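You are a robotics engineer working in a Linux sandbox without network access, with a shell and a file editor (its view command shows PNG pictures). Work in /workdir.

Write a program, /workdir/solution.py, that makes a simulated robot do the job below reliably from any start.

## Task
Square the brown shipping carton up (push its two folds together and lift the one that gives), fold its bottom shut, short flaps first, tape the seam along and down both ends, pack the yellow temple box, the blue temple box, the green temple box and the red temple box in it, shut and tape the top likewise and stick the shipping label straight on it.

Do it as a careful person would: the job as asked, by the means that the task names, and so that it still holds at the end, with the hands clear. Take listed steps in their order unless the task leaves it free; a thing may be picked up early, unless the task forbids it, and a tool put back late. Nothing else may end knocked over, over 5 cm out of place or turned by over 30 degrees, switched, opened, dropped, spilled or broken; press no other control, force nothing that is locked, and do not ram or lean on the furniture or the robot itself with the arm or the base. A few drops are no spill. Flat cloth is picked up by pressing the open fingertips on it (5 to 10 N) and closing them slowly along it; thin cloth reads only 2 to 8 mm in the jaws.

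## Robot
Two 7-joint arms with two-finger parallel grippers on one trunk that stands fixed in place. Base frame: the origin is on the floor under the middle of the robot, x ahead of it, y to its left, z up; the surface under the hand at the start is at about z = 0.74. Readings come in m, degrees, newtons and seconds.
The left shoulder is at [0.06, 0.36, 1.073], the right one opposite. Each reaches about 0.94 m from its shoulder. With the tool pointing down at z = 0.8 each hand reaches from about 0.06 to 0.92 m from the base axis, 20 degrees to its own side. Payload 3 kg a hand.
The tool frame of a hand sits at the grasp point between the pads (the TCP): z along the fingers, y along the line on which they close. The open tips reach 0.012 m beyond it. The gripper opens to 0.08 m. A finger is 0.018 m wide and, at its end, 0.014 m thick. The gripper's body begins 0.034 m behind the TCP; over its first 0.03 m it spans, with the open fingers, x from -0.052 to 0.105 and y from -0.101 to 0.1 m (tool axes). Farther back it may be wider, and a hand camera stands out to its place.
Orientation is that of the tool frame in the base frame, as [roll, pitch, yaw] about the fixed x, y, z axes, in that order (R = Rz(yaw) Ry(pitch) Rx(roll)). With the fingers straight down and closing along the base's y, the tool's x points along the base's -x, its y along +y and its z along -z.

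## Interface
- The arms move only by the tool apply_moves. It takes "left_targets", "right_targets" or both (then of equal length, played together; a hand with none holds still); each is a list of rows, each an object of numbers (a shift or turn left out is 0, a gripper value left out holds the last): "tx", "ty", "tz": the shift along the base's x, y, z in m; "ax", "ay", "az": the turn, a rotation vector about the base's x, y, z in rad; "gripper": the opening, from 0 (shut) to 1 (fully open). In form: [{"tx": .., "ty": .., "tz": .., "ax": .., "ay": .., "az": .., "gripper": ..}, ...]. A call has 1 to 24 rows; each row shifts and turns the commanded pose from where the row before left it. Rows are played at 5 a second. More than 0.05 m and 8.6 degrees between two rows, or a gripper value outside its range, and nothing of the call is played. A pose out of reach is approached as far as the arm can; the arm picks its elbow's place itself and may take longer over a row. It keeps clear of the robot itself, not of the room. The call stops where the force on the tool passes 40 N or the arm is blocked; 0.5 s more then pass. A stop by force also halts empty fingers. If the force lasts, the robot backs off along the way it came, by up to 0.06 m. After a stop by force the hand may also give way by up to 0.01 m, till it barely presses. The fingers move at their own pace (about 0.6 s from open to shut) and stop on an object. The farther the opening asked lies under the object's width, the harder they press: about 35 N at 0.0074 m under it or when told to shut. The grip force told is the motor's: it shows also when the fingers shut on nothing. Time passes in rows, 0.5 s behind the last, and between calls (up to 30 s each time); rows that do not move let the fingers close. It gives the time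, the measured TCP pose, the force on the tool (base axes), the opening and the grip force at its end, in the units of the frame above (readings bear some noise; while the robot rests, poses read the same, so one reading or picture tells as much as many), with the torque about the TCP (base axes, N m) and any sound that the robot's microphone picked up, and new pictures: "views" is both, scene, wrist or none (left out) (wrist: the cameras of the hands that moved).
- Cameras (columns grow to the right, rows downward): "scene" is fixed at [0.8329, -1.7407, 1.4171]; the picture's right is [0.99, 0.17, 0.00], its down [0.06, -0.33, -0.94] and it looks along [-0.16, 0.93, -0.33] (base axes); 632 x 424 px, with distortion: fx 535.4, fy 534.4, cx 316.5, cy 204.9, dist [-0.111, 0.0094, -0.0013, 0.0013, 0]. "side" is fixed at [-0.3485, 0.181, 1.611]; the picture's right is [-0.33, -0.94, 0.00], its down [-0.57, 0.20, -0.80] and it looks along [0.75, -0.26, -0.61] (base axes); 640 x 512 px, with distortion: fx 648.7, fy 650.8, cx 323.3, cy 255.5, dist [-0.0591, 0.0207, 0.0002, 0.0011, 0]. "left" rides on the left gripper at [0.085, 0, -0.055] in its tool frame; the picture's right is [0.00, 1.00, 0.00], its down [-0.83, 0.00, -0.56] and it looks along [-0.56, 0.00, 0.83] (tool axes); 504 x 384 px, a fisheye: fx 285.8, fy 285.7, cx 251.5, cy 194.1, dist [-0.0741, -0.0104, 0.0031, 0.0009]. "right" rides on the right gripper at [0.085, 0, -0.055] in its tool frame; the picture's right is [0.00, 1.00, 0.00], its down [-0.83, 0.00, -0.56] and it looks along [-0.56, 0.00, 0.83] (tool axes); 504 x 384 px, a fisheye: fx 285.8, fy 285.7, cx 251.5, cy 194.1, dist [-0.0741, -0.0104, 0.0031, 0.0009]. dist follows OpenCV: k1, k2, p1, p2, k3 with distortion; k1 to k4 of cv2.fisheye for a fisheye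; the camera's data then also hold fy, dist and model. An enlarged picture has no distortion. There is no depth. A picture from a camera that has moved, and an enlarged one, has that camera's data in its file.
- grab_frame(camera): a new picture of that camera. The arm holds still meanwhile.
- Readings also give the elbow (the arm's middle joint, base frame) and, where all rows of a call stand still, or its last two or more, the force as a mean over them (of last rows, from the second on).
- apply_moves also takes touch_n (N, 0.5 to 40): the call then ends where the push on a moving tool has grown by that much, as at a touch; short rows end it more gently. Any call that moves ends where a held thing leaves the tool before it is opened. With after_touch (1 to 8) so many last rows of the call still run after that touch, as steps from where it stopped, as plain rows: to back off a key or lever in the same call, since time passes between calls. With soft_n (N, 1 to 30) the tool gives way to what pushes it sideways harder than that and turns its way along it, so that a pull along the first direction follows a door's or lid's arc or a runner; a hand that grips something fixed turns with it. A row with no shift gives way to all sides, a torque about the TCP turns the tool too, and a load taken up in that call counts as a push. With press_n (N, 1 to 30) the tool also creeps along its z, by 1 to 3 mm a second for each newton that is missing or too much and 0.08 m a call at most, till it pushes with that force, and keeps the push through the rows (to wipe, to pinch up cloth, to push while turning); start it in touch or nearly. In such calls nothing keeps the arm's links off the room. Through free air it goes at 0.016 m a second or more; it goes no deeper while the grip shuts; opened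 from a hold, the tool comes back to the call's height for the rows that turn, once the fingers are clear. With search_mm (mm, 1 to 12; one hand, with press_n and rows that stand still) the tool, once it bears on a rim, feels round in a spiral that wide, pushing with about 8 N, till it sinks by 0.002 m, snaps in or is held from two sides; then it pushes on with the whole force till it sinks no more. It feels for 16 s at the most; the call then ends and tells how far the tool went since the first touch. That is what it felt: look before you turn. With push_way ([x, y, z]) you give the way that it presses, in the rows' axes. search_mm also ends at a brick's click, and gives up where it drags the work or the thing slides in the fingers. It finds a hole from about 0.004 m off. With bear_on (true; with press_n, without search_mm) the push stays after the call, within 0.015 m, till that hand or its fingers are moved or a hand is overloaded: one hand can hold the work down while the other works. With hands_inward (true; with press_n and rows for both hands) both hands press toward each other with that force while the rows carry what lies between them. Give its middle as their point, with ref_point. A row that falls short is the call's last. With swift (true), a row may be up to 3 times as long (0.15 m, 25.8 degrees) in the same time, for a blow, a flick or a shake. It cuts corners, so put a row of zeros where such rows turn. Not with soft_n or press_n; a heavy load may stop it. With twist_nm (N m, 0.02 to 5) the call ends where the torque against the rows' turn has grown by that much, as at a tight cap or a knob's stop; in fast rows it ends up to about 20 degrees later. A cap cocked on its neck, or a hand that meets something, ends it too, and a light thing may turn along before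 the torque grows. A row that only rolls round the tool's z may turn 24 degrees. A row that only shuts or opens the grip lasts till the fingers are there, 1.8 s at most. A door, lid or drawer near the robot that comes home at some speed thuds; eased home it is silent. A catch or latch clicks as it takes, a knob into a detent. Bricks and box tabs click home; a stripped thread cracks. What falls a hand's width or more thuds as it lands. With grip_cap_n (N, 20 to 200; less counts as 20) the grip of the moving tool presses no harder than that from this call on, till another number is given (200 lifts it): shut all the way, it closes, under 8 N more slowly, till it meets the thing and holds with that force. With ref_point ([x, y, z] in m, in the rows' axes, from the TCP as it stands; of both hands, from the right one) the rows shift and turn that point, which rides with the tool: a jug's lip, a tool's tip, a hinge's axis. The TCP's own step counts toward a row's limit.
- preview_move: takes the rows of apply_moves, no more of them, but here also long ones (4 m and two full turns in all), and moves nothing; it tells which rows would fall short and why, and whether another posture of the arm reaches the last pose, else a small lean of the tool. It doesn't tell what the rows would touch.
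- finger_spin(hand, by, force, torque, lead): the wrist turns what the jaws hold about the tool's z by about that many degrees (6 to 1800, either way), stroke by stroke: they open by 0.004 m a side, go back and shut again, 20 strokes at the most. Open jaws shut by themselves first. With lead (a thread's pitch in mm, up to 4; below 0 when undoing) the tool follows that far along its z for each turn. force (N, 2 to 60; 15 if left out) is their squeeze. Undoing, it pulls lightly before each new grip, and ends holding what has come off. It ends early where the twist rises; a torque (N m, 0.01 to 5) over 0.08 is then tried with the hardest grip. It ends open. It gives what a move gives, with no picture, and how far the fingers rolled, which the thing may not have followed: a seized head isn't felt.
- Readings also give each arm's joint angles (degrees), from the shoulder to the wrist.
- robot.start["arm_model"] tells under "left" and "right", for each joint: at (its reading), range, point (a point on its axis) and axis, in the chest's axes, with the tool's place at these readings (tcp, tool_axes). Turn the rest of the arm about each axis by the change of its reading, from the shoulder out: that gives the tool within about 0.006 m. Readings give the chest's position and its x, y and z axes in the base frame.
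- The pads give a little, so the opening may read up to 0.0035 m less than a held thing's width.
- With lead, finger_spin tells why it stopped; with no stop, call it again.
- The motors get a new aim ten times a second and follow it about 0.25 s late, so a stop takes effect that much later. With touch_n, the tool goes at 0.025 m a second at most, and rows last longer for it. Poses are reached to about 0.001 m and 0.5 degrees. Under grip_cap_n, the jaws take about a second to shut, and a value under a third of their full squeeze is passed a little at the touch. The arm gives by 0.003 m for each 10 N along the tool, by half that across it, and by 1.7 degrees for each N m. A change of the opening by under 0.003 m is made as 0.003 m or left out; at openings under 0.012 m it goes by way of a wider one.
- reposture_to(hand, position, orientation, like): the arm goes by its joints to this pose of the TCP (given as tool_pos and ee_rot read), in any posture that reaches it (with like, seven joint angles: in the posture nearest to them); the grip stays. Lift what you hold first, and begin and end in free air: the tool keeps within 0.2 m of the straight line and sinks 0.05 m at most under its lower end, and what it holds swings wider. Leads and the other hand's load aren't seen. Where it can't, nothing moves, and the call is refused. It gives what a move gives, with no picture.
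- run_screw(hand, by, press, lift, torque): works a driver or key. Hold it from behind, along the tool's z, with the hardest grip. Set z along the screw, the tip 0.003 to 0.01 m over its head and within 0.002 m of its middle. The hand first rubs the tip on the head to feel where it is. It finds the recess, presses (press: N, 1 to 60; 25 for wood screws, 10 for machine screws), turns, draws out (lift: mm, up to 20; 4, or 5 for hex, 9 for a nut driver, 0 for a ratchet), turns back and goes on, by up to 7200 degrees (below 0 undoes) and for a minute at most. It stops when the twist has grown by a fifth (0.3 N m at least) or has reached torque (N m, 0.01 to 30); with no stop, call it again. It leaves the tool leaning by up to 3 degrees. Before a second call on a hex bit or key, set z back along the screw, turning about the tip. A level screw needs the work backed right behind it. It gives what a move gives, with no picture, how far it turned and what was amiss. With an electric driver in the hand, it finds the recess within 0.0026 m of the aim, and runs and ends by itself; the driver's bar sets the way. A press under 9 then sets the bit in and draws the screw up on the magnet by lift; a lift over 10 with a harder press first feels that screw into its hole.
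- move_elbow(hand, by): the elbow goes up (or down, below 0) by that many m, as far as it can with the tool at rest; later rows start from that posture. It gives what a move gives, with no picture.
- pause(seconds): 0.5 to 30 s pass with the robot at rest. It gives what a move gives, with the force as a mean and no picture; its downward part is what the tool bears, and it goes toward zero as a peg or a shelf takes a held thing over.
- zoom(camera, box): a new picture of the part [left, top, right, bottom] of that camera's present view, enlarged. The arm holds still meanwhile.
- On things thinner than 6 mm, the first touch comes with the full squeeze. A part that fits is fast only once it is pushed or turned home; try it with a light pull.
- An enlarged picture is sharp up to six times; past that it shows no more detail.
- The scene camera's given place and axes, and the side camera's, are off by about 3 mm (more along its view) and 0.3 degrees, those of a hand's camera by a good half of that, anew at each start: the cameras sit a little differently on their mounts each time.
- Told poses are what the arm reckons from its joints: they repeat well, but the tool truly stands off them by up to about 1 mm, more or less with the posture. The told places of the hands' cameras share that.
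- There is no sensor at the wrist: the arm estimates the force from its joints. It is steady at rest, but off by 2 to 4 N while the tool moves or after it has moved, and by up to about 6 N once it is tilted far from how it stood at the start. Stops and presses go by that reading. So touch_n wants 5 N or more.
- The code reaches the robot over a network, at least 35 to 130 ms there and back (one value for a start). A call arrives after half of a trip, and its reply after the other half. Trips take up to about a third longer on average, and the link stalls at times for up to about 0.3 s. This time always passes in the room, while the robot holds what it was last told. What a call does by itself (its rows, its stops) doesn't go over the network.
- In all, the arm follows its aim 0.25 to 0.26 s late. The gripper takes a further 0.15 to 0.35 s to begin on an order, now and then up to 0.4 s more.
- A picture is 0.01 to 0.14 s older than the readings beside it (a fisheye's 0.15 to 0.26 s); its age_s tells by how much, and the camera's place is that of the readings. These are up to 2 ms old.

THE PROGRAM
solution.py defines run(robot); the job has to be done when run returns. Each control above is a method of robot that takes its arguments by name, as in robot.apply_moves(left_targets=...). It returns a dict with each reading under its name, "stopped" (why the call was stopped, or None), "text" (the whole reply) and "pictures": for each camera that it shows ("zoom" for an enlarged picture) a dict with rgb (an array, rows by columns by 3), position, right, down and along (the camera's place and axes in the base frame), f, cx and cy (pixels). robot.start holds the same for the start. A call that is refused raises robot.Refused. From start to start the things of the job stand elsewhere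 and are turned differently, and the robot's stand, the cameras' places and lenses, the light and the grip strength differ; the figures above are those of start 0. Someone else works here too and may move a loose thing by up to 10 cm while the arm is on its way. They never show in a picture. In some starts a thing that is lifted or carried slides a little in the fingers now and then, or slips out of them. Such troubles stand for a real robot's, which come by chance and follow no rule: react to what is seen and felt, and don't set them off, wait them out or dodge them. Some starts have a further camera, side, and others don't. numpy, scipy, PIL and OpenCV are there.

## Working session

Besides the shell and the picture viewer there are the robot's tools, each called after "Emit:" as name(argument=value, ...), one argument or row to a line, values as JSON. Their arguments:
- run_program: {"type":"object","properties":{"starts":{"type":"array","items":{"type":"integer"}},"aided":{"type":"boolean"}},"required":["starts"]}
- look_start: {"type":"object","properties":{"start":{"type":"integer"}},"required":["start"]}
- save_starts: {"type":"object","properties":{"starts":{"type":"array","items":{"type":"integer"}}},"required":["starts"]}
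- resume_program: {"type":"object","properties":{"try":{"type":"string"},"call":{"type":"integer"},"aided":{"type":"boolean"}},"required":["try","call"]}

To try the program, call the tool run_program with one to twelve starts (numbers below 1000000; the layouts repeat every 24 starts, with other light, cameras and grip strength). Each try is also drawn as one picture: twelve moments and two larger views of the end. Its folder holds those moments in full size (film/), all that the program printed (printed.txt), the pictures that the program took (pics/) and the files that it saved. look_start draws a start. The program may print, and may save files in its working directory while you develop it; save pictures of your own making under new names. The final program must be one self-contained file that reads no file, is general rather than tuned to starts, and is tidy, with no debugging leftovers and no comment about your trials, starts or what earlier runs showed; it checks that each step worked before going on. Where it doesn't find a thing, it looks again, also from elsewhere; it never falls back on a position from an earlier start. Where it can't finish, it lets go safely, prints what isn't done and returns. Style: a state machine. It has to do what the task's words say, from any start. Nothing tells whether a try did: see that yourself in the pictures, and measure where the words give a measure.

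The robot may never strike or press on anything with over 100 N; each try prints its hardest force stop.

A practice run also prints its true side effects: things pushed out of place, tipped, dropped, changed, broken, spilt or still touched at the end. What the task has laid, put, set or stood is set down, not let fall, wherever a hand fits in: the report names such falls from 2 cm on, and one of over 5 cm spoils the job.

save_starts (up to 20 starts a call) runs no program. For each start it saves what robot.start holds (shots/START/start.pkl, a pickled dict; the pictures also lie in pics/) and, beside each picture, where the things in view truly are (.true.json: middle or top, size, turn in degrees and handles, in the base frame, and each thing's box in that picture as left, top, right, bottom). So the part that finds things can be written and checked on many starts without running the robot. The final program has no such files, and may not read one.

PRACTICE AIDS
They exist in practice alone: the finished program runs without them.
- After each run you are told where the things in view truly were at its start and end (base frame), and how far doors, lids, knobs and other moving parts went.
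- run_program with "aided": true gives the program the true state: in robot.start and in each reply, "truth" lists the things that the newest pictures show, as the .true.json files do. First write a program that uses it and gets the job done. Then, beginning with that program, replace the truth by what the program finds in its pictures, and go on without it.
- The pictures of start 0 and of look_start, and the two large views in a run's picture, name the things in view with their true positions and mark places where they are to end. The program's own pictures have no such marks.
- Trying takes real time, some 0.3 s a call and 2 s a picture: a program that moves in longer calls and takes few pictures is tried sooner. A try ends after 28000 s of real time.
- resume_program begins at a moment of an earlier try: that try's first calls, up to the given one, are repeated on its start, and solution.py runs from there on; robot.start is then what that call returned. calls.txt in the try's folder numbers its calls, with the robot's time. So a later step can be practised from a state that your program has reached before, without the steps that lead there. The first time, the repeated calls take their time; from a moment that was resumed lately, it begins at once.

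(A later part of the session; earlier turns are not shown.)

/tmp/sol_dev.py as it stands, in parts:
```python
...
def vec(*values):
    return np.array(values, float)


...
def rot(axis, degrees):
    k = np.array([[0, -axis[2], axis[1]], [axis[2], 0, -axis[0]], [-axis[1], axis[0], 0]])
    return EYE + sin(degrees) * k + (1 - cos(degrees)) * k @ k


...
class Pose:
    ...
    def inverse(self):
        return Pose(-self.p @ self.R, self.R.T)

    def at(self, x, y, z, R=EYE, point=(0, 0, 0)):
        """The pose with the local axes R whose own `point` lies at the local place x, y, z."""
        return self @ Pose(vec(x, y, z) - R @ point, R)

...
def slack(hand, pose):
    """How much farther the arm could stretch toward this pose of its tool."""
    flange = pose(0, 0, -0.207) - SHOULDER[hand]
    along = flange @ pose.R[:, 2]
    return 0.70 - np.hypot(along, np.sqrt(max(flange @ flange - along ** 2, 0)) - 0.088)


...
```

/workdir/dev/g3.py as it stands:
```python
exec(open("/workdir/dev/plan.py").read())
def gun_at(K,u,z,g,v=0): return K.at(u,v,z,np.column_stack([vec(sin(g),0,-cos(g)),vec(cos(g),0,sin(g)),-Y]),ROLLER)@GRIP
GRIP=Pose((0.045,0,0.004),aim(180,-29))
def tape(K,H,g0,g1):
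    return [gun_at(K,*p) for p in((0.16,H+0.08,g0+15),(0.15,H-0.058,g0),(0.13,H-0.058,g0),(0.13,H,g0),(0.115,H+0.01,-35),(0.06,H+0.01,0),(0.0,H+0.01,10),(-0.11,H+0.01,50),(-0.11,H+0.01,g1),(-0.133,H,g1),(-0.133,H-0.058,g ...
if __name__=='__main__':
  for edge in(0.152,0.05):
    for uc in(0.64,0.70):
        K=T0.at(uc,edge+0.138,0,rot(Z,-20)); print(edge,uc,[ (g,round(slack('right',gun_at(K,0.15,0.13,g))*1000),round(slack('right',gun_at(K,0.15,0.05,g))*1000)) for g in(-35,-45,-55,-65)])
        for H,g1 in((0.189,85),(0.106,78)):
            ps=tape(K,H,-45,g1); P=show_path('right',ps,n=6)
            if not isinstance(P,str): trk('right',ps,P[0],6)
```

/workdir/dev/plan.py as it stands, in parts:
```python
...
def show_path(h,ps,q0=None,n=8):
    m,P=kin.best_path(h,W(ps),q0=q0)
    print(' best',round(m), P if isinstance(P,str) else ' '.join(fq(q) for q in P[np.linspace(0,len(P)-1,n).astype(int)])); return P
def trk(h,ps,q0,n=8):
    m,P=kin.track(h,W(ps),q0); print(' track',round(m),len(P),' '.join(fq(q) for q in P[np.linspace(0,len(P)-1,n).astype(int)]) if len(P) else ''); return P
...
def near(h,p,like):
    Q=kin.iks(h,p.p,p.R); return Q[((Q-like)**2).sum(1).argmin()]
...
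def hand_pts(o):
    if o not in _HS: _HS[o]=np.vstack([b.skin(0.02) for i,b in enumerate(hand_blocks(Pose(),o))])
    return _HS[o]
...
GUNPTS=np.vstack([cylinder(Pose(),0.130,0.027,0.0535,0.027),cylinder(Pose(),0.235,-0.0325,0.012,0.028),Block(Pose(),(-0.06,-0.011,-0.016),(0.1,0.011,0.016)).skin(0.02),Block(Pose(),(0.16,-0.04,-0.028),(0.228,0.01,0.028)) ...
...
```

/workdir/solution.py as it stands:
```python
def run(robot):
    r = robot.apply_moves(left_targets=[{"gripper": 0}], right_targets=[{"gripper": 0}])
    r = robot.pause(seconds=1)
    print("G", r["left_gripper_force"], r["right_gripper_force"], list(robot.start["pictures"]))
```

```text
truly, parts that move: brown shipping carton left bottom flap turns from 90 (shut) to 0 (open) degrees: 0 at the start, 0 to 0 on the way, 0 at the end; brown shipping carton front bottom flap turns from 90 (shut) to 0 (open) degrees: 0 at the start, 0 to 0 on the way, 0 at the end; brown shipping carton left wall turns from 90 (shut) to 0 (open) degrees: 2 at the start, 2 to 2 on the way, 2 at the end; brown shipping carton left top flap turns from 90 (shut) to 0 (open) degrees: 0 at the start, 0 to 0 on the way, 0 at the end; brown shipping carton back bottom flap turns from 90 (shut) to 0 (open) degrees: 0 at the start, 0 to 0 on the way, 0 at the end; brown shipping carton front top flap turns from 90 (shut) to 0 (open) degrees: 0 at the start, 0 to 0 on the way, 0 at the end; brown shipping carton right bottom flap turns from 90 (shut) to 0 (open) degrees: -0 at the start, -0 to -0 on the way, -0 at the end; brown shipping carton back wall turns from 90 (shut) to 0 (open) degrees: 178 at the start, 178 to 178 on the way, 178 at the end
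G 22.5 34.4 ['scene', 'right', 'left', 'side']

start 4: the program ran to its end; ended at 3 s after 2 calls; force stops 0; side effects: none; picture: runs/049_start4/film.png
truly, at the start (base frame, m): brown shipping carton middle [0.63, -0.195, 0.742], turned -51.0 degrees; yellow temple box middle [0.438, -0.14, 0.757], turned 46.0 degrees; brown shipping carton inside top [0.595, -0.223, 0.828], turned -51.0 degrees; blue temple box middle [0.366, -0.04, 0.757], turned 153.0 degrees; green temple box middle [0.527, -0.033, 0.757], turned 39.0 degrees; red temple box middle [0.476, 0.018, 0.757], turned -125.0 degrees; shipping label middle [0.616, 0.08, 0.815], turned -42.0 degrees; brown shipping carton front bottom flap middle [0.556, -0.254, 0.742], turned to 0.0 degrees (shut 90.0, open 0.0); brown shipping carton left bottom flap middle [0.538, -0.224, 0.749], turned to 0.0 degrees (shut 90.0, open 0.0); brown shipping carton back bottom flap middle [0.663, -0.386, 0.752], turned to 0.0 degrees (shut 90.0, open 0.0); brown shipping carton right bottom flap middle [0.688, -0.411, 0.745], turned to -0.0 degrees (shut 90.0, open 0.0); label feeder middle [0.633, 0.099, 0.777], turned -42.0 degrees; brown shipping carton left wall middle [0.608, -0.168, 0.749], turned to 2.0 degrees (shut 90.0, open 0.0); brown shipping carton back wall middle [0.736, -0.328, 0.752], turned to 178.0 degrees (shut 90.0, open 0.0); brown shipping carton right wall middle [0.758, -0.355, 0.745], turned to 2.0 degrees (shut 90.0, open 0.0); brown shipping carton left top flap middle [0.678, -0.111, 0.749], turned to 0.0 degrees (shut 90.0, open 0.0)
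truly, at the end (base frame, m): brown shipping carton middle [0.63, -0.195, 0.742], turned -51.0 degrees; yellow temple box middle [0.438, -0.14, 0.757], turned 46.0 degrees; brown shipping carton inside top [0.595, -0.223, 0.828], turned -51.0 degrees; blue temple box middle [0.366, -0.04, 0.757], turned 153.0 degrees; green temple box middle [0.527, -0.033, 0.757], turned 39.0 degrees; red temple box middle [0.476, 0.018, 0.757], turned -125.0 degrees; shipping label middle [0.616, 0.08, 0.815], turned -42.0 degrees; brown shipping carton front bottom flap middle [0.556, -0.254, 0.742], turned to 0.0 degrees (shut 90.0, open 0.0); brown shipping carton left bottom flap middle [0.538, -0.224, 0.749], turned to 0.0 degrees (shut 90.0, open 0.0); brown shipping carton back bottom flap middle [0.663, -0.386, 0.752], turned to 0.0 degrees (shut 90.0, open 0.0); brown shipping carton right bottom flap middle [0.688, -0.411, 0.745], turned to -0.0 degrees (shut 90.0, open 0.0); label feeder middle [0.633, 0.099, 0.777], turned -42.0 degrees; brown shipping carton left wall middle [0.608, -0.168, 0.749], turned to 2.0 degrees (shut 90.0, open 0.0); brown shipping carton back wall middle [0.736, -0.328, 0.752], turned to 178.0 degrees (shut 90.0, open 0.0); brown shipping carton right wall middle [0.758, -0.355, 0.745], turned to 2.0 degrees (shut 90.0, open 0.0); brown shipping carton left top flap middle [0.678, -0.111, 0.749], turned to 0.0 degrees (shut 90.0, open 0.0)
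truly, parts that move: brown shipping carton front bottom flap turns from 90 (shut) to 0 (open) degrees: 0 at the start, 0 to 0 on the way, 0 at the end; brown shipping carton left bottom flap turns from 90 (shut) to 0 (open) degrees: 0 at the start, 0 to 0 on the way, 0 at the end; brown shipping carton back bottom flap turns from 90 (shut) to 0 (open) degrees: 0 at the start, 0 to 0 on the way, 0 at the end; brown shipping carton right bottom flap turns from 90 (shut) to 0 (open) degrees: -0 at the start, -0 to -0 on the way, -0 at the end; brown shipping carton left wall turns from 90 (shut) to 0 (open) degrees: 2 at the start, 2 to 2 on the way, 2 at the end; brown shipping carton back wall turns from 90 (shut) to 0 (open) degrees: 178 at the start, 178 to 178 on the way, 178 at the end; brown shipping carton right wall turns from 90 (shut) to 0 (open) degrees: 2 at the start, 2 to 2 on the way, 2 at the end; brown shipping carton left top flap turns from 90 (shut) to 0 (open) degrees: 0 at the start, 0 to 0 on the way, 0 at the end
G 17.2 14.7 ['scene', 'right', 'left', 'side']

start 5: the program ran to its end; ended at 4 s after 2 calls; force stops 0; side effects: none; picture: runs/049_start5/film.png
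truly, at the start (base frame, m): brown shipping carton middle [0.602, -0.241, 0.742], turned -36.0 degrees; yellow temple box middle [0.492, -0.093, 0.757], turned 49.0 degrees; brown shipping carton inside top [0.576, -0.277, 0.828], turned -36.0 degrees; blue temple box middle [0.384, -0.05, 0.757], turned 55.0 degrees; green temple box middle [0.571, 0.023, 0.757], turned -160.0 degrees; red temple box middle [0.501, 0.105, 0.757], turned -163.0 degrees; shipping label middle [0.656, 0.141, 0.815], turned -48.0 degrees; label feeder middle [0.676, 0.158, 0.777], turned -48.0 degrees; brown shipping carton left bottom flap middle [0.521, -0.294, 0.749], turned to 0.0 degrees (shut 90.0, open 0.0); brown shipping carton front bottom flap middle [0.547, -0.317, 0.742], turned to 0.0 degrees (shut 90.0, open 0.0); brown shipping carton left wall middle [0.573, -0.221, 0.749], turned to 2.0 degrees (shut 90.0, open 0.0); brown shipping carton left top flap middle [0.626, -0.148, 0.749], turned to 0.0 degrees (shut 90.0, open 0.0); brown shipping carton back bottom flap middle [0.685, -0.416, 0.752], turned to 0.0 degrees (shut 90.0, open 0.0); brown shipping carton front top flap middle [0.656, -0.165, 0.742], turned to 0.0 degrees (shut 90.0, open 0.0); brown shipping carton back wall middle [0.74, -0.34, 0.752], turned to 178.0 degrees (shut 90.0, open 0.0); brown shipping carton right bottom flap middle [0.716, -0.433, 0.745], turned to -0.0 degrees (shut 90.0, open 0.0)
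truly, at the end (base frame, m): brown shipping carton middle [0.602, -0.241, 0.742], turned -36.0 degrees; yellow temple box middle [0.492, -0.093, 0.757], turned 49.0 degrees; brown shipping carton inside top [0.576, -0.277, 0.828], turned -36.0 degrees; blue temple box middle [0.384, -0.05, 0.757], turned 55.0 degrees; green temple box middle [0.571, 0.023, 0.757], turned -160.0 degrees; red temple box middle [0.501, 0.105, 0.757], turned -163.0 degrees; shipping label middle [0.656, 0.141, 0.815], turned -48.0 degrees; label feeder middle [0.676, 0.158, 0.777], turned -48.0 degrees; brown shipping carton left bottom flap middle [0.521, -0.294, 0.749], turned to 0.0 degrees (shut 90.0, open 0.0); brown shipping carton front bottom flap middle [0.547, -0.317, 0.742], turned to 0.0 degrees (shut 90.0, open 0.0); brown shipping carton left wall middle [0.573, -0.221, 0.749], turned to 2.0 degrees (shut 90.0, open 0.0); brown shipping carton left top flap middle [0.626, -0.148, 0.749], turned to 0.0 degrees (shut 90.0, open 0.0); brown shipping carton back bottom flap middle [0.685, -0.416, 0.752], turned to 0.0 degrees (shut 90.0, open 0.0); brown shipping carton front top flap middle [0.656, -0.165, 0.742], turned to 0.0 degrees (shut 90.0, open 0.0); brown shipping carton back wall middle [0.74, -0.34, 0.752], turned to 178.0 degrees (shut 90.0, open 0.0); brown shipping carton right bottom flap middle [0.716, -0.433, 0.745], turned to -0.0 degrees (shut 90.0, open 0.0)
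truly, parts that move: brown shipping carton left bottom flap turns from 90 (shut) to 0 (open) degrees: 0 at the start, 0 to 0 on the way, 0 at the end; brown shipping carton front bottom flap turns from 90 (shut) to 0 (open) degrees: 0 at the start, 0 to 0 on the way, 0 at the end; brown shipping carton left wall turns from 90 (shut) to 0 (open) degrees: 2 at the start, 2 to 2 on the way, 2 at the end; brown shipping carton left top flap turns from 90 (shut) to 0 (open) degrees: 0 at the start, 0 to 0 on the way, 0 at the end; brown shipping carton back bottom flap turns from 90 (shut) to 0 (open) degrees: 0 at the start, 0 to 0 on the way, 0 at the end; brown shipping carton front top flap turns from 90 (shut) to 0 (open) degrees: 0 at the start, 0 to 0 on the way, 0 at the end; brown shipping carton back wall turns from 90 (shut) to 0 (open) degrees: 178 at the start, 178 to 178 on the way, 178 at the end; brown shipping carton right bottom flap turns from 90 (shut) to 0 (open) degrees: -0 at the start, -0 to -0 on the way, -0 at the end
G 32.2 20.1 ['scene', 'right', 'left', 'side']

start 6: the program ran to its end; ended at 3 s after 2 calls; force stops 0; side effects: none; picture: runs/049_start6/film.png
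truly, at the start (base frame, m): yellow temple box middle [0.541, -0.151, 0.757], turned 47.0 degrees; brown shipping carton inside top [0.629, -0.294, 0.828], turned -45.0 degrees; blue temple box middle [0.46, -0.143, 0.757], turned -134.0 degrees; green temple box middle [0.645, -0.046, 0.757], turned 23.0 degrees; red temple box middle [0.536, 0.006, 0.757], turned 40.0 degrees; shipping label middle [0.689, 0.113, 0.815], turned -43.0 degrees; label feeder middle [0.706, 0.132, 0.777], turned -43.0 degrees; brown shipping carton left bottom flap middle [0.572, -0.301, 0.749], turned to 0.0 degrees (shut 90.0, open 0.0); brown shipping carton front bottom flap middle [0.594, -0.328, 0.742], turned to 0.0 degrees (shut 90.0, open 0.0); brown shipping carton left wall middle [0.636, -0.237, 0.749], turned to 2.0 degrees (shut 90.0, open 0.0); brown shipping carton left top flap middle [0.701, -0.174, 0.749], turned to 0.0 degrees (shut 90.0, open 0.0)
truly, at the end (base frame, m): yellow temple box middle [0.541, -0.151, 0.757], turned 47.0 degrees; brown shipping carton inside top [0.629, -0.294, 0.828], turned -45.0 degrees; blue temple box middle [0.46, -0.143, 0.757], turned -134.0 degrees; green temple box middle [0.645, -0.046, 0.757], turned 23.0 degrees; red temple box middle [0.536, 0.006, 0.757], turned 40.0 degrees; shipping label middle [0.689, 0.113, 0.815], turned -43.0 degrees; label feeder middle [0.706, 0.132, 0.777], turned -43.0 degrees; brown shipping carton left bottom flap middle [0.572, -0.301, 0.749], turned to 0.0 degrees (shut 90.0, open 0.0); brown shipping carton front bottom flap middle [0.594, -0.328, 0.742], turned to 0.0 degrees (shut 90.0, open 0.0); brown shipping carton left wall middle [0.636, -0.237, 0.749], turned to 2.0 degrees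 (shut 90.0, open 0.0); brown shipping carton left top flap middle [0.701, -0.174, 0.749], turned to 0.0 degrees (shut 90.0, open 0.0)
truly, parts that move: brown shipping carton left bottom flap turns from 90 (shut) to 0 (open) degrees: 0 at the start, 0 to 0 on the way, 0 at the end; brown shipping carton front bottom flap turns from 90 (shut) to 0 (open) degrees: 0 at the start, 0 to 0 on the way, 0 at the end; brown shipping carton left wall turns from 90 (shut) to 0 (open) degrees: 2 at the start, 2 to 2 on the way, 2 at the end; brown shipping carton left top flap turns from 90 (shut) to 0 (open) degrees: 0 at the start, 0 to 0 on the way, 0 at the end
G 20.1 22.4 ['scene', 'right', 'left', 'side']

start 7: the program ran to its end; ended at 3 s after 2 calls; force stops 0; side effects: none; picture: runs/049_start7/film.png
truly, at the start (base frame, m): brown shipping carton middle [0.645, -0.168, 0.742], turned -45.0 degrees; yellow temple box middle [0.457, -0.094, 0.757], turned 47.0 degrees; brown shipping carton inside top [0.613, -0.2, 0.828], turned -45.0 degrees; blue temple box middle [0.4, -0.018, 0.757], turned -88.0 degrees; green temple box middle [0.564, 0.012, 0.757], turned 46.0 degrees; red temple box middle [0.507, 0.068, 0.757], turned 43.0 degrees; shipping label middle [0.634, 0.139, 0.815], turned -45.0 degrees; label feeder middle [0.653, 0.158, 0.777], turned -45.0 degrees; brown shipping carton left bottom flap middle [0.556, -0.207, 0.749], turned to 0.0 degrees (shut 90.0, open 0.0); brown shipping carton front bottom flap middle [0.578, -0.235, 0.742], turned to 0.0 degrees (shut 90.0, open 0.0); brown shipping carton left wall middle [0.62, -0.144, 0.749], turned to 2.0 degrees (shut 90.0, open 0.0); brown shipping carton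 back bottom flap middle [0.699, -0.355, 0.752], turned to 0.0 degrees (shut 90.0, open 0.0); brown shipping carton right bottom flap middle [0.726, -0.377, 0.745], turned to -0.0 degrees (shut 90.0, open 0.0); brown shipping carton left top flap middle [0.684, -0.08, 0.749], turned to 0.0 degrees (shut 90.0, open 0.0); brown shipping carton back wall middle [0.765, -0.289, 0.752], turned to 178.0 degrees (shut 90.0, open 0.0); brown shipping carton front top flap middle [0.711, -0.102, 0.742], turned to 0.0 degrees (shut 90.0, open 0.0)
truly, at the end (base frame, m): brown shipping carton middle [0.645, -0.168, 0.742], turned -45.0 degrees; yellow temple box middle [0.457, -0.094, 0.757], turned 47.0 degrees; brown shipping carton inside top [0.613, -0.2, 0.828], turned -45.0 degrees; blue temple box middle [0.4, -0.018, 0.757], turned -88.0 degrees; green temple box middle [0.564, 0.012, 0.757], turned 46.0 degrees; red temple box middle [0.507, 0.068, 0.757], turned 43.0 degrees; shipping label middle [0.634, 0.139, 0.815], turned -45.0 degrees; label feeder middle [0.653, 0.158, 0.777], turned -45.0 degrees; brown shipping carton left bottom flap middle [0.556, -0.207, 0.749], turned to 0.0 degrees (shut 90.0, open 0.0); brown shipping carton front bottom flap middle [0.578, -0.235, 0.742], turned to 0.0 degrees (shut 90.0, open 0.0); brown shipping carton left wall middle [0.62, -0.144, 0.749], turned to 2.0 degrees (shut 90.0, open 0.0); brown shipping carton back bottom flap middle [0.699, -0.355, 0.752], turned to 0.0 degrees (shut 90.0, open 0.0); brown shipping carton right bottom flap middle [0.726, -0.377, 0.745], turned to -0.0 degrees (shut 90.0, open 0.0); brown shipping carton left top flap middle [0.684, -0.08, 0.749], turned to 0.0 degrees (shut 90.0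, open 0.0); brown shipping carton back wall middle [0.765, -0.289, 0.752], turned to 178.0 degrees (shut 90.0, open 0.0); brown shipping carton front top flap middle [0.711, -0.102, 0.742], turned to 0.0 degrees (shut 90.0, open 0.0)
truly, parts that move: brown shipping carton left bottom flap turns from 90 (shut) to 0 (open) degrees: 0 at the start, 0 to 0 on the way, 0 at the end; brown shipping carton front bottom flap turns from 90 (shut) to 0 (open) degrees: 0 at the start, 0 to 0 on the way, 0 at the end; brown shipping carton left wall turns from 90 (shut) to 0 (open) degrees: 2 at the start, 2 to 2 on the way, 2 at the end; brown shipping carton back bottom flap turns from 90 (shut) to 0 (open) degrees: 0 at the start, 0 to 0 on the way, 0 at the end; brown shipping carton right bottom flap turns from 90 (shut) to 0 (open) degrees: -0 at the start, -0 to -0 on the way, -0 at the end; brown shipping carton left top flap turns from 90 (shut) to 0 (open) degrees: 0 at the start, 0 to 0 on the way, 0 at the end; brown shipping carton back wall turns from 90 (shut) to 0 (open) degrees: 178 at the start, 178 to 178 on the way, 178 at the end; brown shipping carton front top flap turns from 90 (shut) to 0 (open) degrees: 0 at the start, 0 to 0 on the way, 0 at the end
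G 19.8 20.0 ['scene', 'right', 'left', 'side']

start 8: the program ran to its end; ended at 3 s after 2 calls; force stops 0; side effects: none; picture: runs/049_start8/film.png
truly, at the start (base frame, m): brown shipping carton middle [0.645, -0.239, 0.742], turned -45.0 degrees; yellow temple box middle [0.457, -0.165, 0.757], turned 47.0 degrees; brown shipping carton inside top [0.613, -0.271, 0.828], turned -45.0 degrees; blue temple box middle [0.378, -0.091, 0.757], turned 20.0 degrees; green temple box middle [0.564, -0.059, 0.757], turned 46.0 degrees; red temple box middle [0.507, -0.002, 0.757], turned 43.0 degrees; shipping label middle [0.634, 0.069, 0.815], turned -45.0 degrees; label feeder middle [0.653, 0.087, 0.777], turned -45.0 degrees; brown shipping carton left bottom flap middle [0.556, -0.278, 0.749], turned to 0.0 degrees (shut 90.0, open 0.0); brown shipping carton front bottom flap middle [0.579, -0.305, 0.742], turned to 0.0 degrees (shut 90.0, open 0.0); brown shipping carton left wall middle [0.62, -0.214, 0.749], turned to 2.0 degrees (shut 90.0, open 0.0); brown shipping carton back bottom flap middle [0.699, -0.425, 0.752], turned to 0.0 degrees (shut 90.0, open 0.0); brown shipping carton left top flap middle [0.684, -0.151, 0.749], turned to 0.0 degrees (shut 90.0, open 0.0); brown shipping carton right bottom flap middle [0.726, -0.448, 0.745], turned to -0.0 degrees (shut 90.0, open 0.0); brown shipping carton back wall middle [0.765, -0.359, 0.752], turned to 178.0 degrees (shut 90.0, open 0.0); carton leaflet middle [0.902, -0.116, 0.888], turned -45.0 degrees
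truly, at the end (base frame, m): brown shipping carton middle [0.645, -0.239, 0.742], turned -45.0 degrees; yellow temple box middle [0.457, -0.165, 0.757], turned 47.0 degrees; brown shipping carton inside top [0.613, -0.271, 0.828], turned -45.0 degrees; blue temple box middle [0.378, -0.091, 0.757], turned 20.0 degrees; green temple box middle [0.564, -0.059, 0.757], turned 46.0 degrees; red temple box middle [0.507, -0.002, 0.757], turned 43.0 degrees; shipping label middle [0.634, 0.069, 0.815], turned -45.0 degrees; label feeder middle [0.653, 0.087, 0.777], turned -45.0 degrees; brown shipping carton left bottom flap middle [0.556, -0.278, 0.749], turned to 0.0 degrees (shut 90.0, open 0.0); brown shipping carton front bottom flap middle [0.579, -0.305, 0.742], turned to 0.0 degrees (shut 90.0, open 0.0); brown shipping carton left wall middle [0.62, -0.214, 0.749], turned to 2.0 degrees (shut 90.0, open 0.0); brown shipping carton back bottom flap middle [0.699, -0.425, 0.752], turned to 0.0 degrees (shut 90.0, open 0.0); brown shipping carton left top flap middle [0.684, -0.151, 0.749], turned to 0.0 degrees (shut 90.0, open 0.0); brown shipping carton right bottom flap middle [0.726, -0.448, 0.745], turned to -0.0 degrees (shut 90.0, open 0.0); brown shipping carton back wall middle [0.765, -0.359, 0.752], turned to 178.0 degrees (shut 90.0, open 0.0); carton leaflet middle [0.902, -0.116, 0.888], turned -45.0 degrees
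truly, parts that move: brown shipping carton left bottom flap turns from 90 (shut) to 0 (open) degrees: 0 at the start, 0 to 0 on the way, 0 at the end; brown shipping carton front bottom flap turns from 90 (shut) to 0 (open) degrees: 0 at the start, 0 to 0 on the way, 0 at the end; brown shipping carton left wall turns from 90 (shut) to 0 (open) degrees: 2 at the start, 2 to 2 on the way, 2 at the end; brown shipping carton back bottom flap turns from 90 (shut) to 0 (open) degrees: 0 at the start, 0 to 0 on the way, 0 at the end; brown shipping carton left top flap turns from 90 (shut) to 0 (open) degrees: 0 at the start, 0 to 0 on the way, 0 at the end; brown shipping carton right bottom flap turns from 90 (shut) to 0 (open) degrees: -0 at the start, -0 to -0 on the way, -0 at the end; brown shipping carton back wall turns from 90 (shut) to 0 (open) degrees: 178 at the start, 178 to 178 on the way, 178 at the end
G 26.8 27.4 ['scene', 'right', 'left', 'side']

start 9: the program ran to its end; ended at 3 s after 2 calls; force stops 0; side effects: none; picture: runs/049_start9/film.png
truly, at the start (base frame, m): brown shipping carton middle [0.652, -0.176, 0.742], turned -59.0 degrees; yellow temple box middle [0.427, -0.143, 0.757], turned 56.0 degrees; brown shipping carton inside top [0.614, -0.199, 0.828], turned -59.0 degrees; blue temple box middle [0.361, -0.09, 0.757], turned -128.0 degrees; green temple box middle [0.522, -0.03, 0.757], turned -157.0 degrees; red temple box middle [0.455, 0.035, 0.757], turned 58.0 degrees; shipping label middle [0.575, 0.122, 0.815], turned -57.0 degrees; label feeder middle [0.597, 0.136, 0.777], turned -57.0 degrees; brown shipping carton back bottom flap middle [0.66, -0.37, 0.752], turned to 0.0 degrees (shut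 90.0, open 0.0); brown shipping carton right bottom flap middle [0.681, -0.398, 0.745], turned to -0.0 degrees (shut 90.0, open 0.0); brown shipping carton front bottom flap middle [0.572, -0.225, 0.742], turned to 0.0 degrees (shut 90.0, open 0.0); brown shipping carton left bottom flap middle [0.557, -0.193, 0.749], turned to 0.0 degrees (shut 90.0, open 0.0); brown shipping carton back wall middle [0.74, -0.322, 0.752], turned to 178.0 degrees (shut 90.0, open 0.0); brown shipping carton left wall middle [0.634, -0.146, 0.749], turned to 2.0 degrees (shut 90.0, open 0.0); brown shipping carton left top flap middle [0.711, -0.1, 0.749], turned to 0.0 degrees (shut 90.0, open 0.0); brown shipping carton back top flap middle [0.82, -0.273, 0.752], turned to 0.0 degrees (shut 90.0, open 0.0)
truly, at the end (base frame, m): brown shipping carton middle [0.652, -0.176, 0.742], turned -59.0 degrees; yellow temple box middle [0.427, -0.143, 0.757], turned 56.0 degrees; brown shipping carton inside top [0.614, -0.199, 0.828], turned -59.0 degrees; blue temple box middle [0.361, -0.09, 0.757], turned -128.0 degrees; green temple box middle [0.522, -0.03, 0.757], turned -157.0 degrees; red temple box middle [0.455, 0.035, 0.757], turned 58.0 degrees; shipping label middle [0.575, 0.122, 0.815], turned -57.0 degrees; label feeder middle [0.597, 0.136, 0.777], turned -57.0 degrees; brown shipping carton back bottom flap middle [0.66, -0.37, 0.752], turned to 0.0 degrees (shut 90.0, open 0.0); brown shipping carton right bottom flap middle [0.681, -0.398, 0.745], turned to -0.0 degrees (shut 90.0, open 0.0); brown shipping carton front bottom flap middle [0.572, -0.225, 0.742], turned to 0.0 degrees (shut 90.0, open 0.0); brown shipping carton left bottom flap middle [0.557, -0.193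, 0.749], turned to 0.0 degrees (shut 90.0, open 0.0); brown shipping carton back wall middle [0.74, -0.322, 0.752], turned to 178.0 degrees (shut 90.0, open 0.0); brown shipping carton left wall middle [0.634, -0.146, 0.749], turned to 2.0 degrees (shut 90.0, open 0.0); brown shipping carton left top flap middle [0.711, -0.1, 0.749], turned to 0.0 degrees (shut 90.0, open 0.0); brown shipping carton back top flap middle [0.82, -0.273, 0.752], turned to 0.0 degrees (shut 90.0, open 0.0)
truly, parts that move: brown shipping carton back bottom flap turns from 90 (shut) to 0 (open) degrees: 0 at the start, 0 to 0 on the way, 0 at the end; brown shipping carton right bottom flap turns from 90 (shut) to 0 (open) degrees: -0 at the start, -0 to -0 on the way, -0 at the end; brown shipping carton front bottom flap turns from 90 (shut) to 0 (open) degrees: 0 at the start, 0 to 0 on the way, 0 at the end; brown shipping carton left bottom flap turns from 90 (shut) to 0 (open) degrees: 0 at the start, 0 to 0 on the way, 0 at the end; brown shipping carton back wall turns from 90 (shut) to 0 (open) degrees: 178 at the start, 178 to 178 on the way, 178 at the end; brown shipping carton left wall turns from 90 (shut) to 0 (open) degrees: 2 at the start, 2 to 2 on the way, 2 at the end; brown shipping carton left top flap turns from 90 (shut) to 0 (open) degrees: 0 at the start, 0 to 0 on the way, 0 at the end; brown shipping carton back top flap turns from 90 (shut) to 0 (open) degrees: 0 at the start, 0 to 0 on the way, 0 at the end
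G 17.3 19.4 ['scene', 'right', 'left', 'side']

start 10: the program ran to its end; ended at 3 s after 2 calls; force stops 0; side effects: none; picture: runs/049_start10/film.png
truly, at the start (base frame, m): brown shipping carton middle [0.645, -0.168, 0.742], turned -45.0 degrees; yellow temple box middle [0.457, -0.094, 0.757], turned 47.0 degrees; brown shipping carton inside top [0.613, -0.2, 0.828], turned -45.0 degrees; blue temple box middle [0.349, -0.054, 0.757], turned -92.0 degrees; green temple box middle [0.564, 0.012, 0.757], turned 46.0 degrees; red temple box middle [0.507, 0.069, 0.757], turned 43.0 degrees; shipping label middle [0.634, 0.139, 0.815], turned -45.0 degrees; label feeder middle [0.653, 0.158, 0.777], turned -45.0 degrees; brown shipping carton back bottom flap middle [0.699, -0.355, 0.752], turned to 0.0 degrees (shut 90.0, open 0.0); brown shipping carton front bottom flap middle [0.579, -0.235, 0.742], turned to 0.0 degrees (shut 90.0, open 0.0); brown shipping carton left bottom flap middle [0.556, -0.207, 0.749], turned to 0.0 degrees (shut 90.0, open 0.0); brown shipping carton right bottom flap middle [0.726, -0.377, 0.745], turned to -0.0 degrees (shut 90.0, open 0.0); brown shipping carton back wall middle [0.765, -0.288, 0.752], turned to 178.0 degrees (shut 90.0, open 0.0); brown shipping carton left wall middle [0.62, -0.143, 0.749], turned to 2.0 degrees (shut 90.0, open 0.0); brown shipping carton right wall middle [0.79, -0.313, 0.745], turned to 2.0 degrees (shut 90.0, open 0.0); brown shipping carton left top flap middle [0.684, -0.08, 0.749], turned to 0.0 degrees (shut 90.0, open 0.0)
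truly, at the end (base frame, m): brown shipping carton middle [0.645, -0.168, 0.742], turned -45.0 degrees; yellow temple box middle [0.457, -0.094, 0.757], turned 47.0 degrees; brown shipping carton inside top [0.613, -0.2, 0.828], turned -45.0 degrees; blue temple box middle [0.349, -0.054, 0.757], turned -92.0 degrees; green temple box middle [0.564, 0.012, 0.757], turned 46.0 degrees; red temple box middle [0.507, 0.069, 0.757], turned 43.0 degrees; shipping label middle [0.634, 0.139, 0.815], turned -45.0 degrees; label feeder middle [0.653, 0.158, 0.777], turned -45.0 degrees; brown shipping carton back bottom flap middle [0.699, -0.355, 0.752], turned to 0.0 degrees (shut 90.0, open 0.0); brown shipping carton front bottom flap middle [0.579, -0.235, 0.742], turned to 0.0 degrees (shut 90.0, open 0.0); brown shipping carton left bottom flap middle [0.556, -0.207, 0.749], turned to 0.0 degrees (shut 90.0, open 0.0); brown shipping carton right bottom flap middle [0.726, -0.377, 0.745], turned to -0.0 degrees (shut 90.0, open 0.0); brown shipping carton back wall middle [0.765, -0.288, 0.752], turned to 178.0 degrees (shut 90.0, open 0.0); brown shipping carton left wall middle [0.62, -0.143, 0.749], turned to 2.0 degrees (shut 90.0, open 0.0); brown shipping carton right wall middle [0.79, -0.313, 0.745], turned to 2.0 degrees (shut 90.0, open 0.0); brown shipping carton left top flap middle [0.684, -0.08, 0.749], turned to 0.0 degrees (shut 90.0, open 0.0)
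truly, parts that move: brown shipping carton back bottom flap turns from 90 (shut) to 0 (open) degrees: 0 at the start, 0 to 0 on the way, 0 at the end; brown shipping carton front bottom flap turns from 90 (shut) to 0 (open) degrees: 0 at the start, 0 to 0 on the way, 0 at the end; brown shipping carton left bottom flap turns from 90 (shut) to 0 (open) degrees: 0 at the start, 0 to 0 on the way, 0 at the end; brown shipping carton right bottom flap turns from 90 (shut) to 0 (open) degrees: -0 at the start, -0 to -0 on the way, -0 at the end; brown shipping carton back wall turns from 90 (shut) to 0 (open) degrees: 178 at the start, 178 to 178 on the way, 178 at the end; brown shipping carton left wall turns from 90 (shut) to 0 (open) degrees: 2 at the start, 2 to 2 on the way, 2 at the end; brown shipping carton right wall turns from 90 (shut) to 0 (open) degrees: 2 at the start, 2 to 2 on the way, 2 at the end; brown shipping carton left top flap turns from 90 (shut) to 0 (open) degrees: 0 at the start, 0 to 0 on the way, 0 at the end
G 20.9 18.0 ['scene', 'right', 'left', 'side']

start 11: the program ran to its end; ended at 3 s after 2 calls; force stops 0; side effects: none; picture: runs/049_start11/film.png
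truly, at the start (base frame, m): brown shipping carton middle [0.6, -0.248, 0.742], turned -35.0 degrees; yellow temple box middle [0.459, -0.131, 0.757], turned 36.0 degrees; brown shipping carton inside top [0.574, -0.284, 0.828], turned -35.0 degrees; blue temple box middle [0.405, -0.039, 0.757], turned 21.0 degrees; green temple box middle [0.549, 0.019, 0.757], turned 18.0 degrees; red temple box middle [0.708, -0.021, 0.757], turned -27.0 degrees; shipping label middle [0.628, 0.159, 0.815], turned -59.0 degrees; label feeder middle [0.651, 0.173, 0.777], turned -59.0 degrees; brown shipping carton left bottom flap middle [0.519, -0.301, 0.749], turned to 0.0 degrees (shut 90.0, open 0.0); brown shipping carton front bottom flap middle [0.546, -0.325, 0.742], turned to 0.0 degrees (shut 90.0, open 0.0); brown shipping carton left wall middle [0.571, -0.228, 0.749], turned to 2.0 degrees (shut 90.0, open 0.0); brown shipping carton back bottom flap middle [0.684, -0.423, 0.752], turned to 0.0 degrees (shut 90.0, open 0.0); brown shipping carton back wall middle [0.739, -0.346, 0.752], turned to 178.0 degrees (shut 90.0, open 0.0); brown shipping carton right bottom flap middle [0.715, -0.44, 0.745], turned to -0.0 degrees (shut 90.0, open 0.0); brown shipping carton left top flap middle [0.623, -0.154, 0.749], turned to 0.0 degrees (shut 90.0, open 0.0); brown shipping carton front top flap middle [0.654, -0.172, 0.742], turned to 0.0 degrees (shut 90.0, open 0.0)
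truly, at the end (base frame, m): brown shipping carton middle [0.6, -0.248, 0.742], turned -35.0 degrees; yellow temple box middle [0.459, -0.131, 0.757], turned 36.0 degrees; brown shipping carton inside top [0.574, -0.284, 0.828], turned -35.0 degrees; blue temple box middle [0.405, -0.039, 0.757], turned 21.0 degrees; green temple box middle [0.549, 0.019, 0.757], turned 18.0 degrees; red temple box middle [0.708, -0.021, 0.757], turned -27.0 degrees; shipping label middle [0.628, 0.159, 0.815], turned -59.0 degrees; label feeder middle [0.651, 0.173, 0.777], turned -59.0 degrees; brown shipping carton left bottom flap middle [0.519, -0.301, 0.749], turned to 0.0 degrees (shut 90.0, open 0.0); brown shipping carton front bottom flap middle [0.546, -0.325, 0.742], turned to 0.0 degrees (shut 90.0, open 0.0); brown shipping carton left wall middle [0.571, -0.228, 0.749], turned to 2.0 degrees (shut 90.0, open 0.0); brown shipping carton back bottom flap middle [0.684, -0.423, 0.752], turned to 0.0 degrees (shut 90.0, open 0.0); brown shipping carton back wall middle [0.739, -0.346, 0.752], turned to 178.0 degrees (shut 90.0, open 0.0); brown shipping carton right bottom flap middle [0.715, -0.44, 0.745], turned to -0.0 degrees (shut 90.0, open 0.0); brown shipping carton left top flap middle [0.623, -0.154, 0.749], turned to 0.0 degrees (shut 90.0, open 0.0); brown shipping carton front top flap middle [0.654, -0.172, 0.742], turned to 0.0 degrees (shut 90.0, open 0.0)
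truly, parts that move: brown shipping carton left bottom flap turns from 90 (shut) to 0 (open) degrees: 0 at the start, 0 to 0 on the way, 0 at the end; brown shipping carton front bottom flap turns from 90 (shut) to 0 (open) degrees: 0 at the start, 0 to 0 on the way, 0 at the end; brown shipping carton left wall turns from 90 (shut) to 0 (open) degrees: 2 at the start, 2 to 2 on the way, 2 at the end; brown shipping carton back bottom flap turns from 90 (shut) to 0 (open) degrees: 0 at the start, 0 to 0 on the way, 0 at the end; brown shipping carton back wall turns from 90 (shut) to 0 (open) degrees: 178 at the start, 178 to 178 on the way, 178 at the end; brown shipping carton right bottom flap turns from 90 (shut) to 0 (open) degrees: -0 at the start, -0 to -0 on the way, -0 at the end; brown shipping carton left top flap turns from 90 (shut) to 0 (open) degrees: 0 at the start, 0 to 0 on the way, 0 at the end; brown shipping carton front top flap turns from 90 (shut) to 0 (open) degrees: 0 at the start, 0 to 0 on the way, 0 at the end
G 33.3 33.8 ['scene', 'right', 'left', 'side']

start 12: the program ran to its end; ended at 3 s after 2 calls; force stops 0; side effects: none; picture: runs/049_start12/film.png
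truly, at the start (base frame, m): brown shipping carton middle [0.628, -0.2, 0.742], turned -34.0 degrees; yellow temple box middle [0.456, -0.097, 0.757], turned 40.0 degrees; brown shipping carton inside top [0.604, -0.237, 0.828], turned -34.0 degrees; blue temple box middle [0.365, -0.044, 0.757], turned -12.0 degrees; green temple box middle [0.564, -0.006, 0.757], turned 57.0 degrees; red temple box middle [0.488, 0.042, 0.757], turned 48.0 degrees; shipping label middle [0.618, 0.144, 0.815], turned -30.0 degrees; label feeder middle [0.631, 0.166, 0.777], turned -30.0 degrees; brown shipping carton front bottom flap middle [0.576, -0.278, 0.742], turned to 0.0 degrees (shut 90.0, open 0.0); brown shipping carton left bottom flap middle [0.549, -0.255, 0.749], turned to 0.0 degrees (shut 90.0, open 0.0); brown shipping carton back bottom flap middle [0.717, -0.372, 0.752], turned to 0.0 degrees (shut 90.0, open 0.0); brown shipping carton left top flap middle [0.649, -0.106, 0.749], turned to 0.0 degrees (shut 90.0, open 0.0); brown shipping carton left wall middle [0.599, -0.18, 0.749], turned to 2.0 degrees (shut 90.0, open 0.0); brown shipping carton back wall middle [0.77, -0.294, 0.752], turned to 178.0 degrees (shut 90.0, open 0.0); brown shipping carton right bottom flap middle [0.749, -0.389, 0.745], turned to -0.0 degrees (shut 90.0, open 0.0); brown shipping carton front top flap middle [0.681, -0.122, 0.742], turned to 0.0 degrees (shut 90.0, open 0.0)
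truly, at the end (base frame, m): brown shipping carton middle [0.628, -0.2, 0.742], turned -34.0 degrees; yellow temple box middle [0.456, -0.097, 0.757], turned 40.0 degrees; brown shipping carton inside top [0.604, -0.237, 0.828], turned -34.0 degrees; blue temple box middle [0.365, -0.044, 0.757], turned -12.0 degrees; green temple box middle [0.564, -0.006, 0.757], turned 57.0 degrees; red temple box middle [0.488, 0.042, 0.757], turned 48.0 degrees; shipping label middle [0.618, 0.144, 0.815], turned -30.0 degrees; label feeder middle [0.631, 0.166, 0.777], turned -30.0 degrees; brown shipping carton front bottom flap middle [0.576, -0.278, 0.742], turned to 0.0 degrees (shut 90.0, open 0.0); brown shipping carton left bottom flap middle [0.549, -0.255, 0.749], turned to 0.0 degrees (shut 90.0, open 0.0); brown shipping carton back bottom flap middle [0.717, -0.372, 0.752], turned to 0.0 degrees (shut 90.0, open 0.0); brown shipping carton left top flap middle [0.649, -0.106, 0.749], turned to 0.0 degrees (shut 90.0, open 0.0); brown shipping carton left wall middle [0.599, -0.18, 0.749], turned to 2.0 degrees (shut 90.0, open 0.0); brown shipping carton back wall middle [0.77, -0.294, 0.752], turned to 178.0 degrees (shut 90.0, open 0.0); brown shipping carton right bottom flap middle [0.749, -0.389, 0.745], turned to -0.0 degrees (shut 90.0, open 0.0); brown shipping carton front top flap middle [0.681, -0.122, 0.742], turned to 0.0 degrees (shut 90.0, open 0.0)
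truly, parts that move: brown shipping carton front bottom flap turns from 90 (shut) to 0 (open) degrees: 0 at the start, 0 to 0 on the way, 0 at the end; brown shipping carton left bottom flap turns from 90 (shut) to 0 (open) degrees: 0 at the start, 0 to 0 on the way, 0 at the end; brown shipping carton back bottom flap turns from 90 (shut) to 0 (open) degrees: 0 at the start, 0 to 0 on the way, 0 at the end; brown shipping carton left top flap turns from 90 (shut) to 0 (open) degrees: 0 at the start, 0 to 0 on the way, 0 at the end; brown shipping carton left wall turns from 90 (shut) to 0 (open) degrees: 2 at the start, 2 to 2 on the way, 2 at the end; brown shipping carton back wall turns from 90 (shut) to 0 (open) degrees: 178 at the start, 178 to 178 on the way, 178 at the end; brown shipping carton right bottom flap turns from 90 (shut) to 0 (open) degrees: -0 at the start, -0 to -0 on the way, -0 at the end; brown shipping carton front top flap turns from 90 (shut) to 0 (open) degrees: 0 at the start, 0 to 0 on the way, 0 at the end
G 18.6 18.9 ['scene', 'right', 'left', 'side']
```

```bash
cd /workdir; cp /tmp/sol_dev.py solution.py
cat > dev/g9.py <<'EOF'
exec(open("/workdir/dev/g3.py").read().split("if __name__")[0])
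def low(p): return p(np.vstack([hand_pts(0.022),GRIP.inverse()(GUNPTS)]))[:,2].min()-0.74
for edge,uc in((0.15,0.60),(0.05,0.625)):
  for ky in(-15,-22):
    K=T0.at(uc,edge+0.133,0,rot(Z,ky))
    for H,g0,g1 in((0.189,-72,85),(0.106,-55,80)):
        ps=[gun_at(K,*p) for p in((0.135,H-0.055,g0),(0.135,H-0.025,min(g0,-65)),(0.132,H+0.006,min(g0,-65)),(0.11,H+0.01,-45),(0.09,H+0.01,-25),(0.06,H+0.01,-10),(-0.11,H+0.01,5),(-0.115,H+0.012,g1),(-0.133,H,g1),(-0.133,H-0.058,g1))]
        print(edge,ky,H,'slack',[round(slack('right',p)*1000) for p in ps[:2]],'low',[round(low(p)*1000) for p in ps[:2]+ps[-1:]])
        P=show_path('right',ps,n=7)
        trk('right',ps,near('right',ps[0],vec(-80,65,80,90,30,45,-35)),7)
EOF
python3 dev/g9.py
```

```text
0.15 -15 0.189 slack [80, 85] low [56, 86, 79]
 best 31 [-52 59 37 84 61 61 -55] [-71 59 65 98 38 43 -48] [-86 60 87 123 -16 13 -26] [-86 51 95 132 -103 11 53] [-85 32 113 140 -126 29 82] [-71 3 119 142 -121 54 79] [-67 -36 128 132 -104 54 81]
 track -2 49 [-70 79 66 87 23 46 -39] [-74 70 70 95 26 42 -39] [-80 57 79 111 22 26 -47] [-86 46 90 127 19 8 -52] [-90 35 102 140 19 -8 -50] [-92 23 118 148 27 -20 -46] [-97 6 135 149 38 -33 -50]
0.15 -15 0.106 slack [102, 83] low [9, 18, 12]
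 best 24 [-59 61 47 91 51 45 -68] [-72 67 66 100 29 35 -53] [-83 69 78 125 -53 6 -5] [-81 65 87 132 -125 18 62] [-69 45 96 144 -140 43 84] [-33 33 80 145 -137 75 76] [10 48 50 134 -139 102 67]
 track -2 40 [-70 77 65 94 20 35 -53] [-70 77 65 90 24 42 -46] [-76 67 71 106 22 28 -53] [-79 59 78 120 20 12 -59] [-80 50 85 134 18 -7 -62] [-76 44 89 144 19 -21 -59] [-65 22 84 151 4 -33 -29]
0.15 -22 0.189 slack [125, 131] low [56, 86, 79]
 best 36 [-62 55 43 96 66 53 -61] [-81 59 71 109 41 33 -51] [-90 60 86 128 -37 6 -4] [-87 53 99 133 -112 20 66] [-80 30 111 138 -120 37 83] [-32 28 85 138 -124 78 66] [14 40 49 127 -127 99 59]
 track 0 78 [-79 77 68 100 29 36 -44] [-84 62 77 112 31 26 -47] [-91 43 94 132 26 0 -53] [-90 23 113 145 34 -22 -49] [-70 -9 113 142 52 -33 -52] [-64 -58 117 124 93 -27 -82] [-65 -92 114 94 148 -33 -133]
0.15 -22 0.106 slack [145, 128] low [9, 18, 12]
 best 24 [-76 71 64 104 34 28 -62] [-83 74 74 112 17 22 -46] [-86 69 77 124 -85 5 28] [-82 73 91 136 -130 32 65] [-63 54 94 143 -137 58 79] [-29 47 79 139 -137 88 68] [8 56 53 125 -139 107 61]
 track -2 36 [-79 77 68 105 23 25 -56] [-79 78 67 101 26 32 -49] [-82 70 73 112 25 22 -52] [-84 62 79 124 23 7 -57] [-83 54 85 134 22 -8 -60] [-78 45 88 142 22 -23 -59] [-67 30 85 148 15 -33 -40]
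0.05 -15 0.189 slack [79, 84] low [56, 86, 79]
 best 18 [110 -65 -130 85 42 62 -49] [95 -65 -109 99 24 48 -43] [79 -65 -88 127 -17 22 -31] [72 -53 -80 145 -82 5 26] [56 -33 -42 150 -135 14 92] [-13 -31 57 156 -125 30 100] [-37 -57 104 149 -97 33 94]
 track -2 49 [-79 78 65 87 21 55 -39] [-83 69 70 96 23 51 -39] [-93 57 80 113 20 36 -50] [-104 49 96 132 17 17 -56] [-113 43 112 149 15 -0 -55] [-120 36 133 160 19 -14 -48] [-127 22 156 166 28 -32 -49]
0.05 -15 0.106 slack [105, 83] low [9, 18, 12]
 best 14 [-71 63 50 93 40 51 -65] [-84 68 67 102 22 43 -51] [-99 71 83 132 -37 14 -25] [-101 76 89 144 -112 20 36] [-96 46 108 157 -146 34 85] [-92 10 134 160 -134 59 94] [-71 -34 138 146 -108 62 99]
 track -2 41 [-80 75 63 95 18 44 -54] [-79 76 63 90 21 51 -46] [-87 65 71 108 20 37 -54] [-95 57 81 126 18 19 -62] [-100 52 91 141 16 2 -66] [-100 48 99 155 17 -16 -65] [-93 40 108 164 21 -33 -59]
0.05 -22 0.189 slack [121, 126] low [56, 86, 79]
 best 22 [101 -63 -126 97 45 54 -53] [87 -62 -107 109 30 41 -46] [74 -62 -88 133 -20 14 -25] [70 -50 -77 143 -102 7 52] [49 -27 -32 149 -128 17 96] [-21 -25 64 151 -113 36 90] [-43 -64 104 142 -82 27 82]
 track -2 49 [-87 75 66 99 26 47 -43] [-92 66 71 106 28 43 -43] [-99 56 82 119 26 30 -51] [-109 47 98 135 23 12 -57] [-115 41 115 150 23 -5 -56] [-120 32 135 159 28 -19 -48] [-127 18 160 160 41 -33 -51]
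0.05 -22 0.106 slack [145, 124] low [9, 18, 12]
 best 19 [97 -65 -121 104 37 40 -65] [87 -70 -108 112 20 33 -50] [77 -70 -99 135 -55 8 -6] [79 -65 -89 144 -126 17 61] [83 -34 -65 154 -141 36 97] [99 -3 -55 153 -124 58 94] [101 36 -39 138 -102 61 92]
 track -2 38 [-88 73 65 105 22 36 -57] [-87 73 65 101 26 43 -50] [-93 64 72 115 26 31 -56] [-99 58 81 129 24 16 -63] [-102 53 91 142 22 -1 -67] [-101 49 98 152 22 -17 -66] [-94 37 103 161 16 -33 -50]
```

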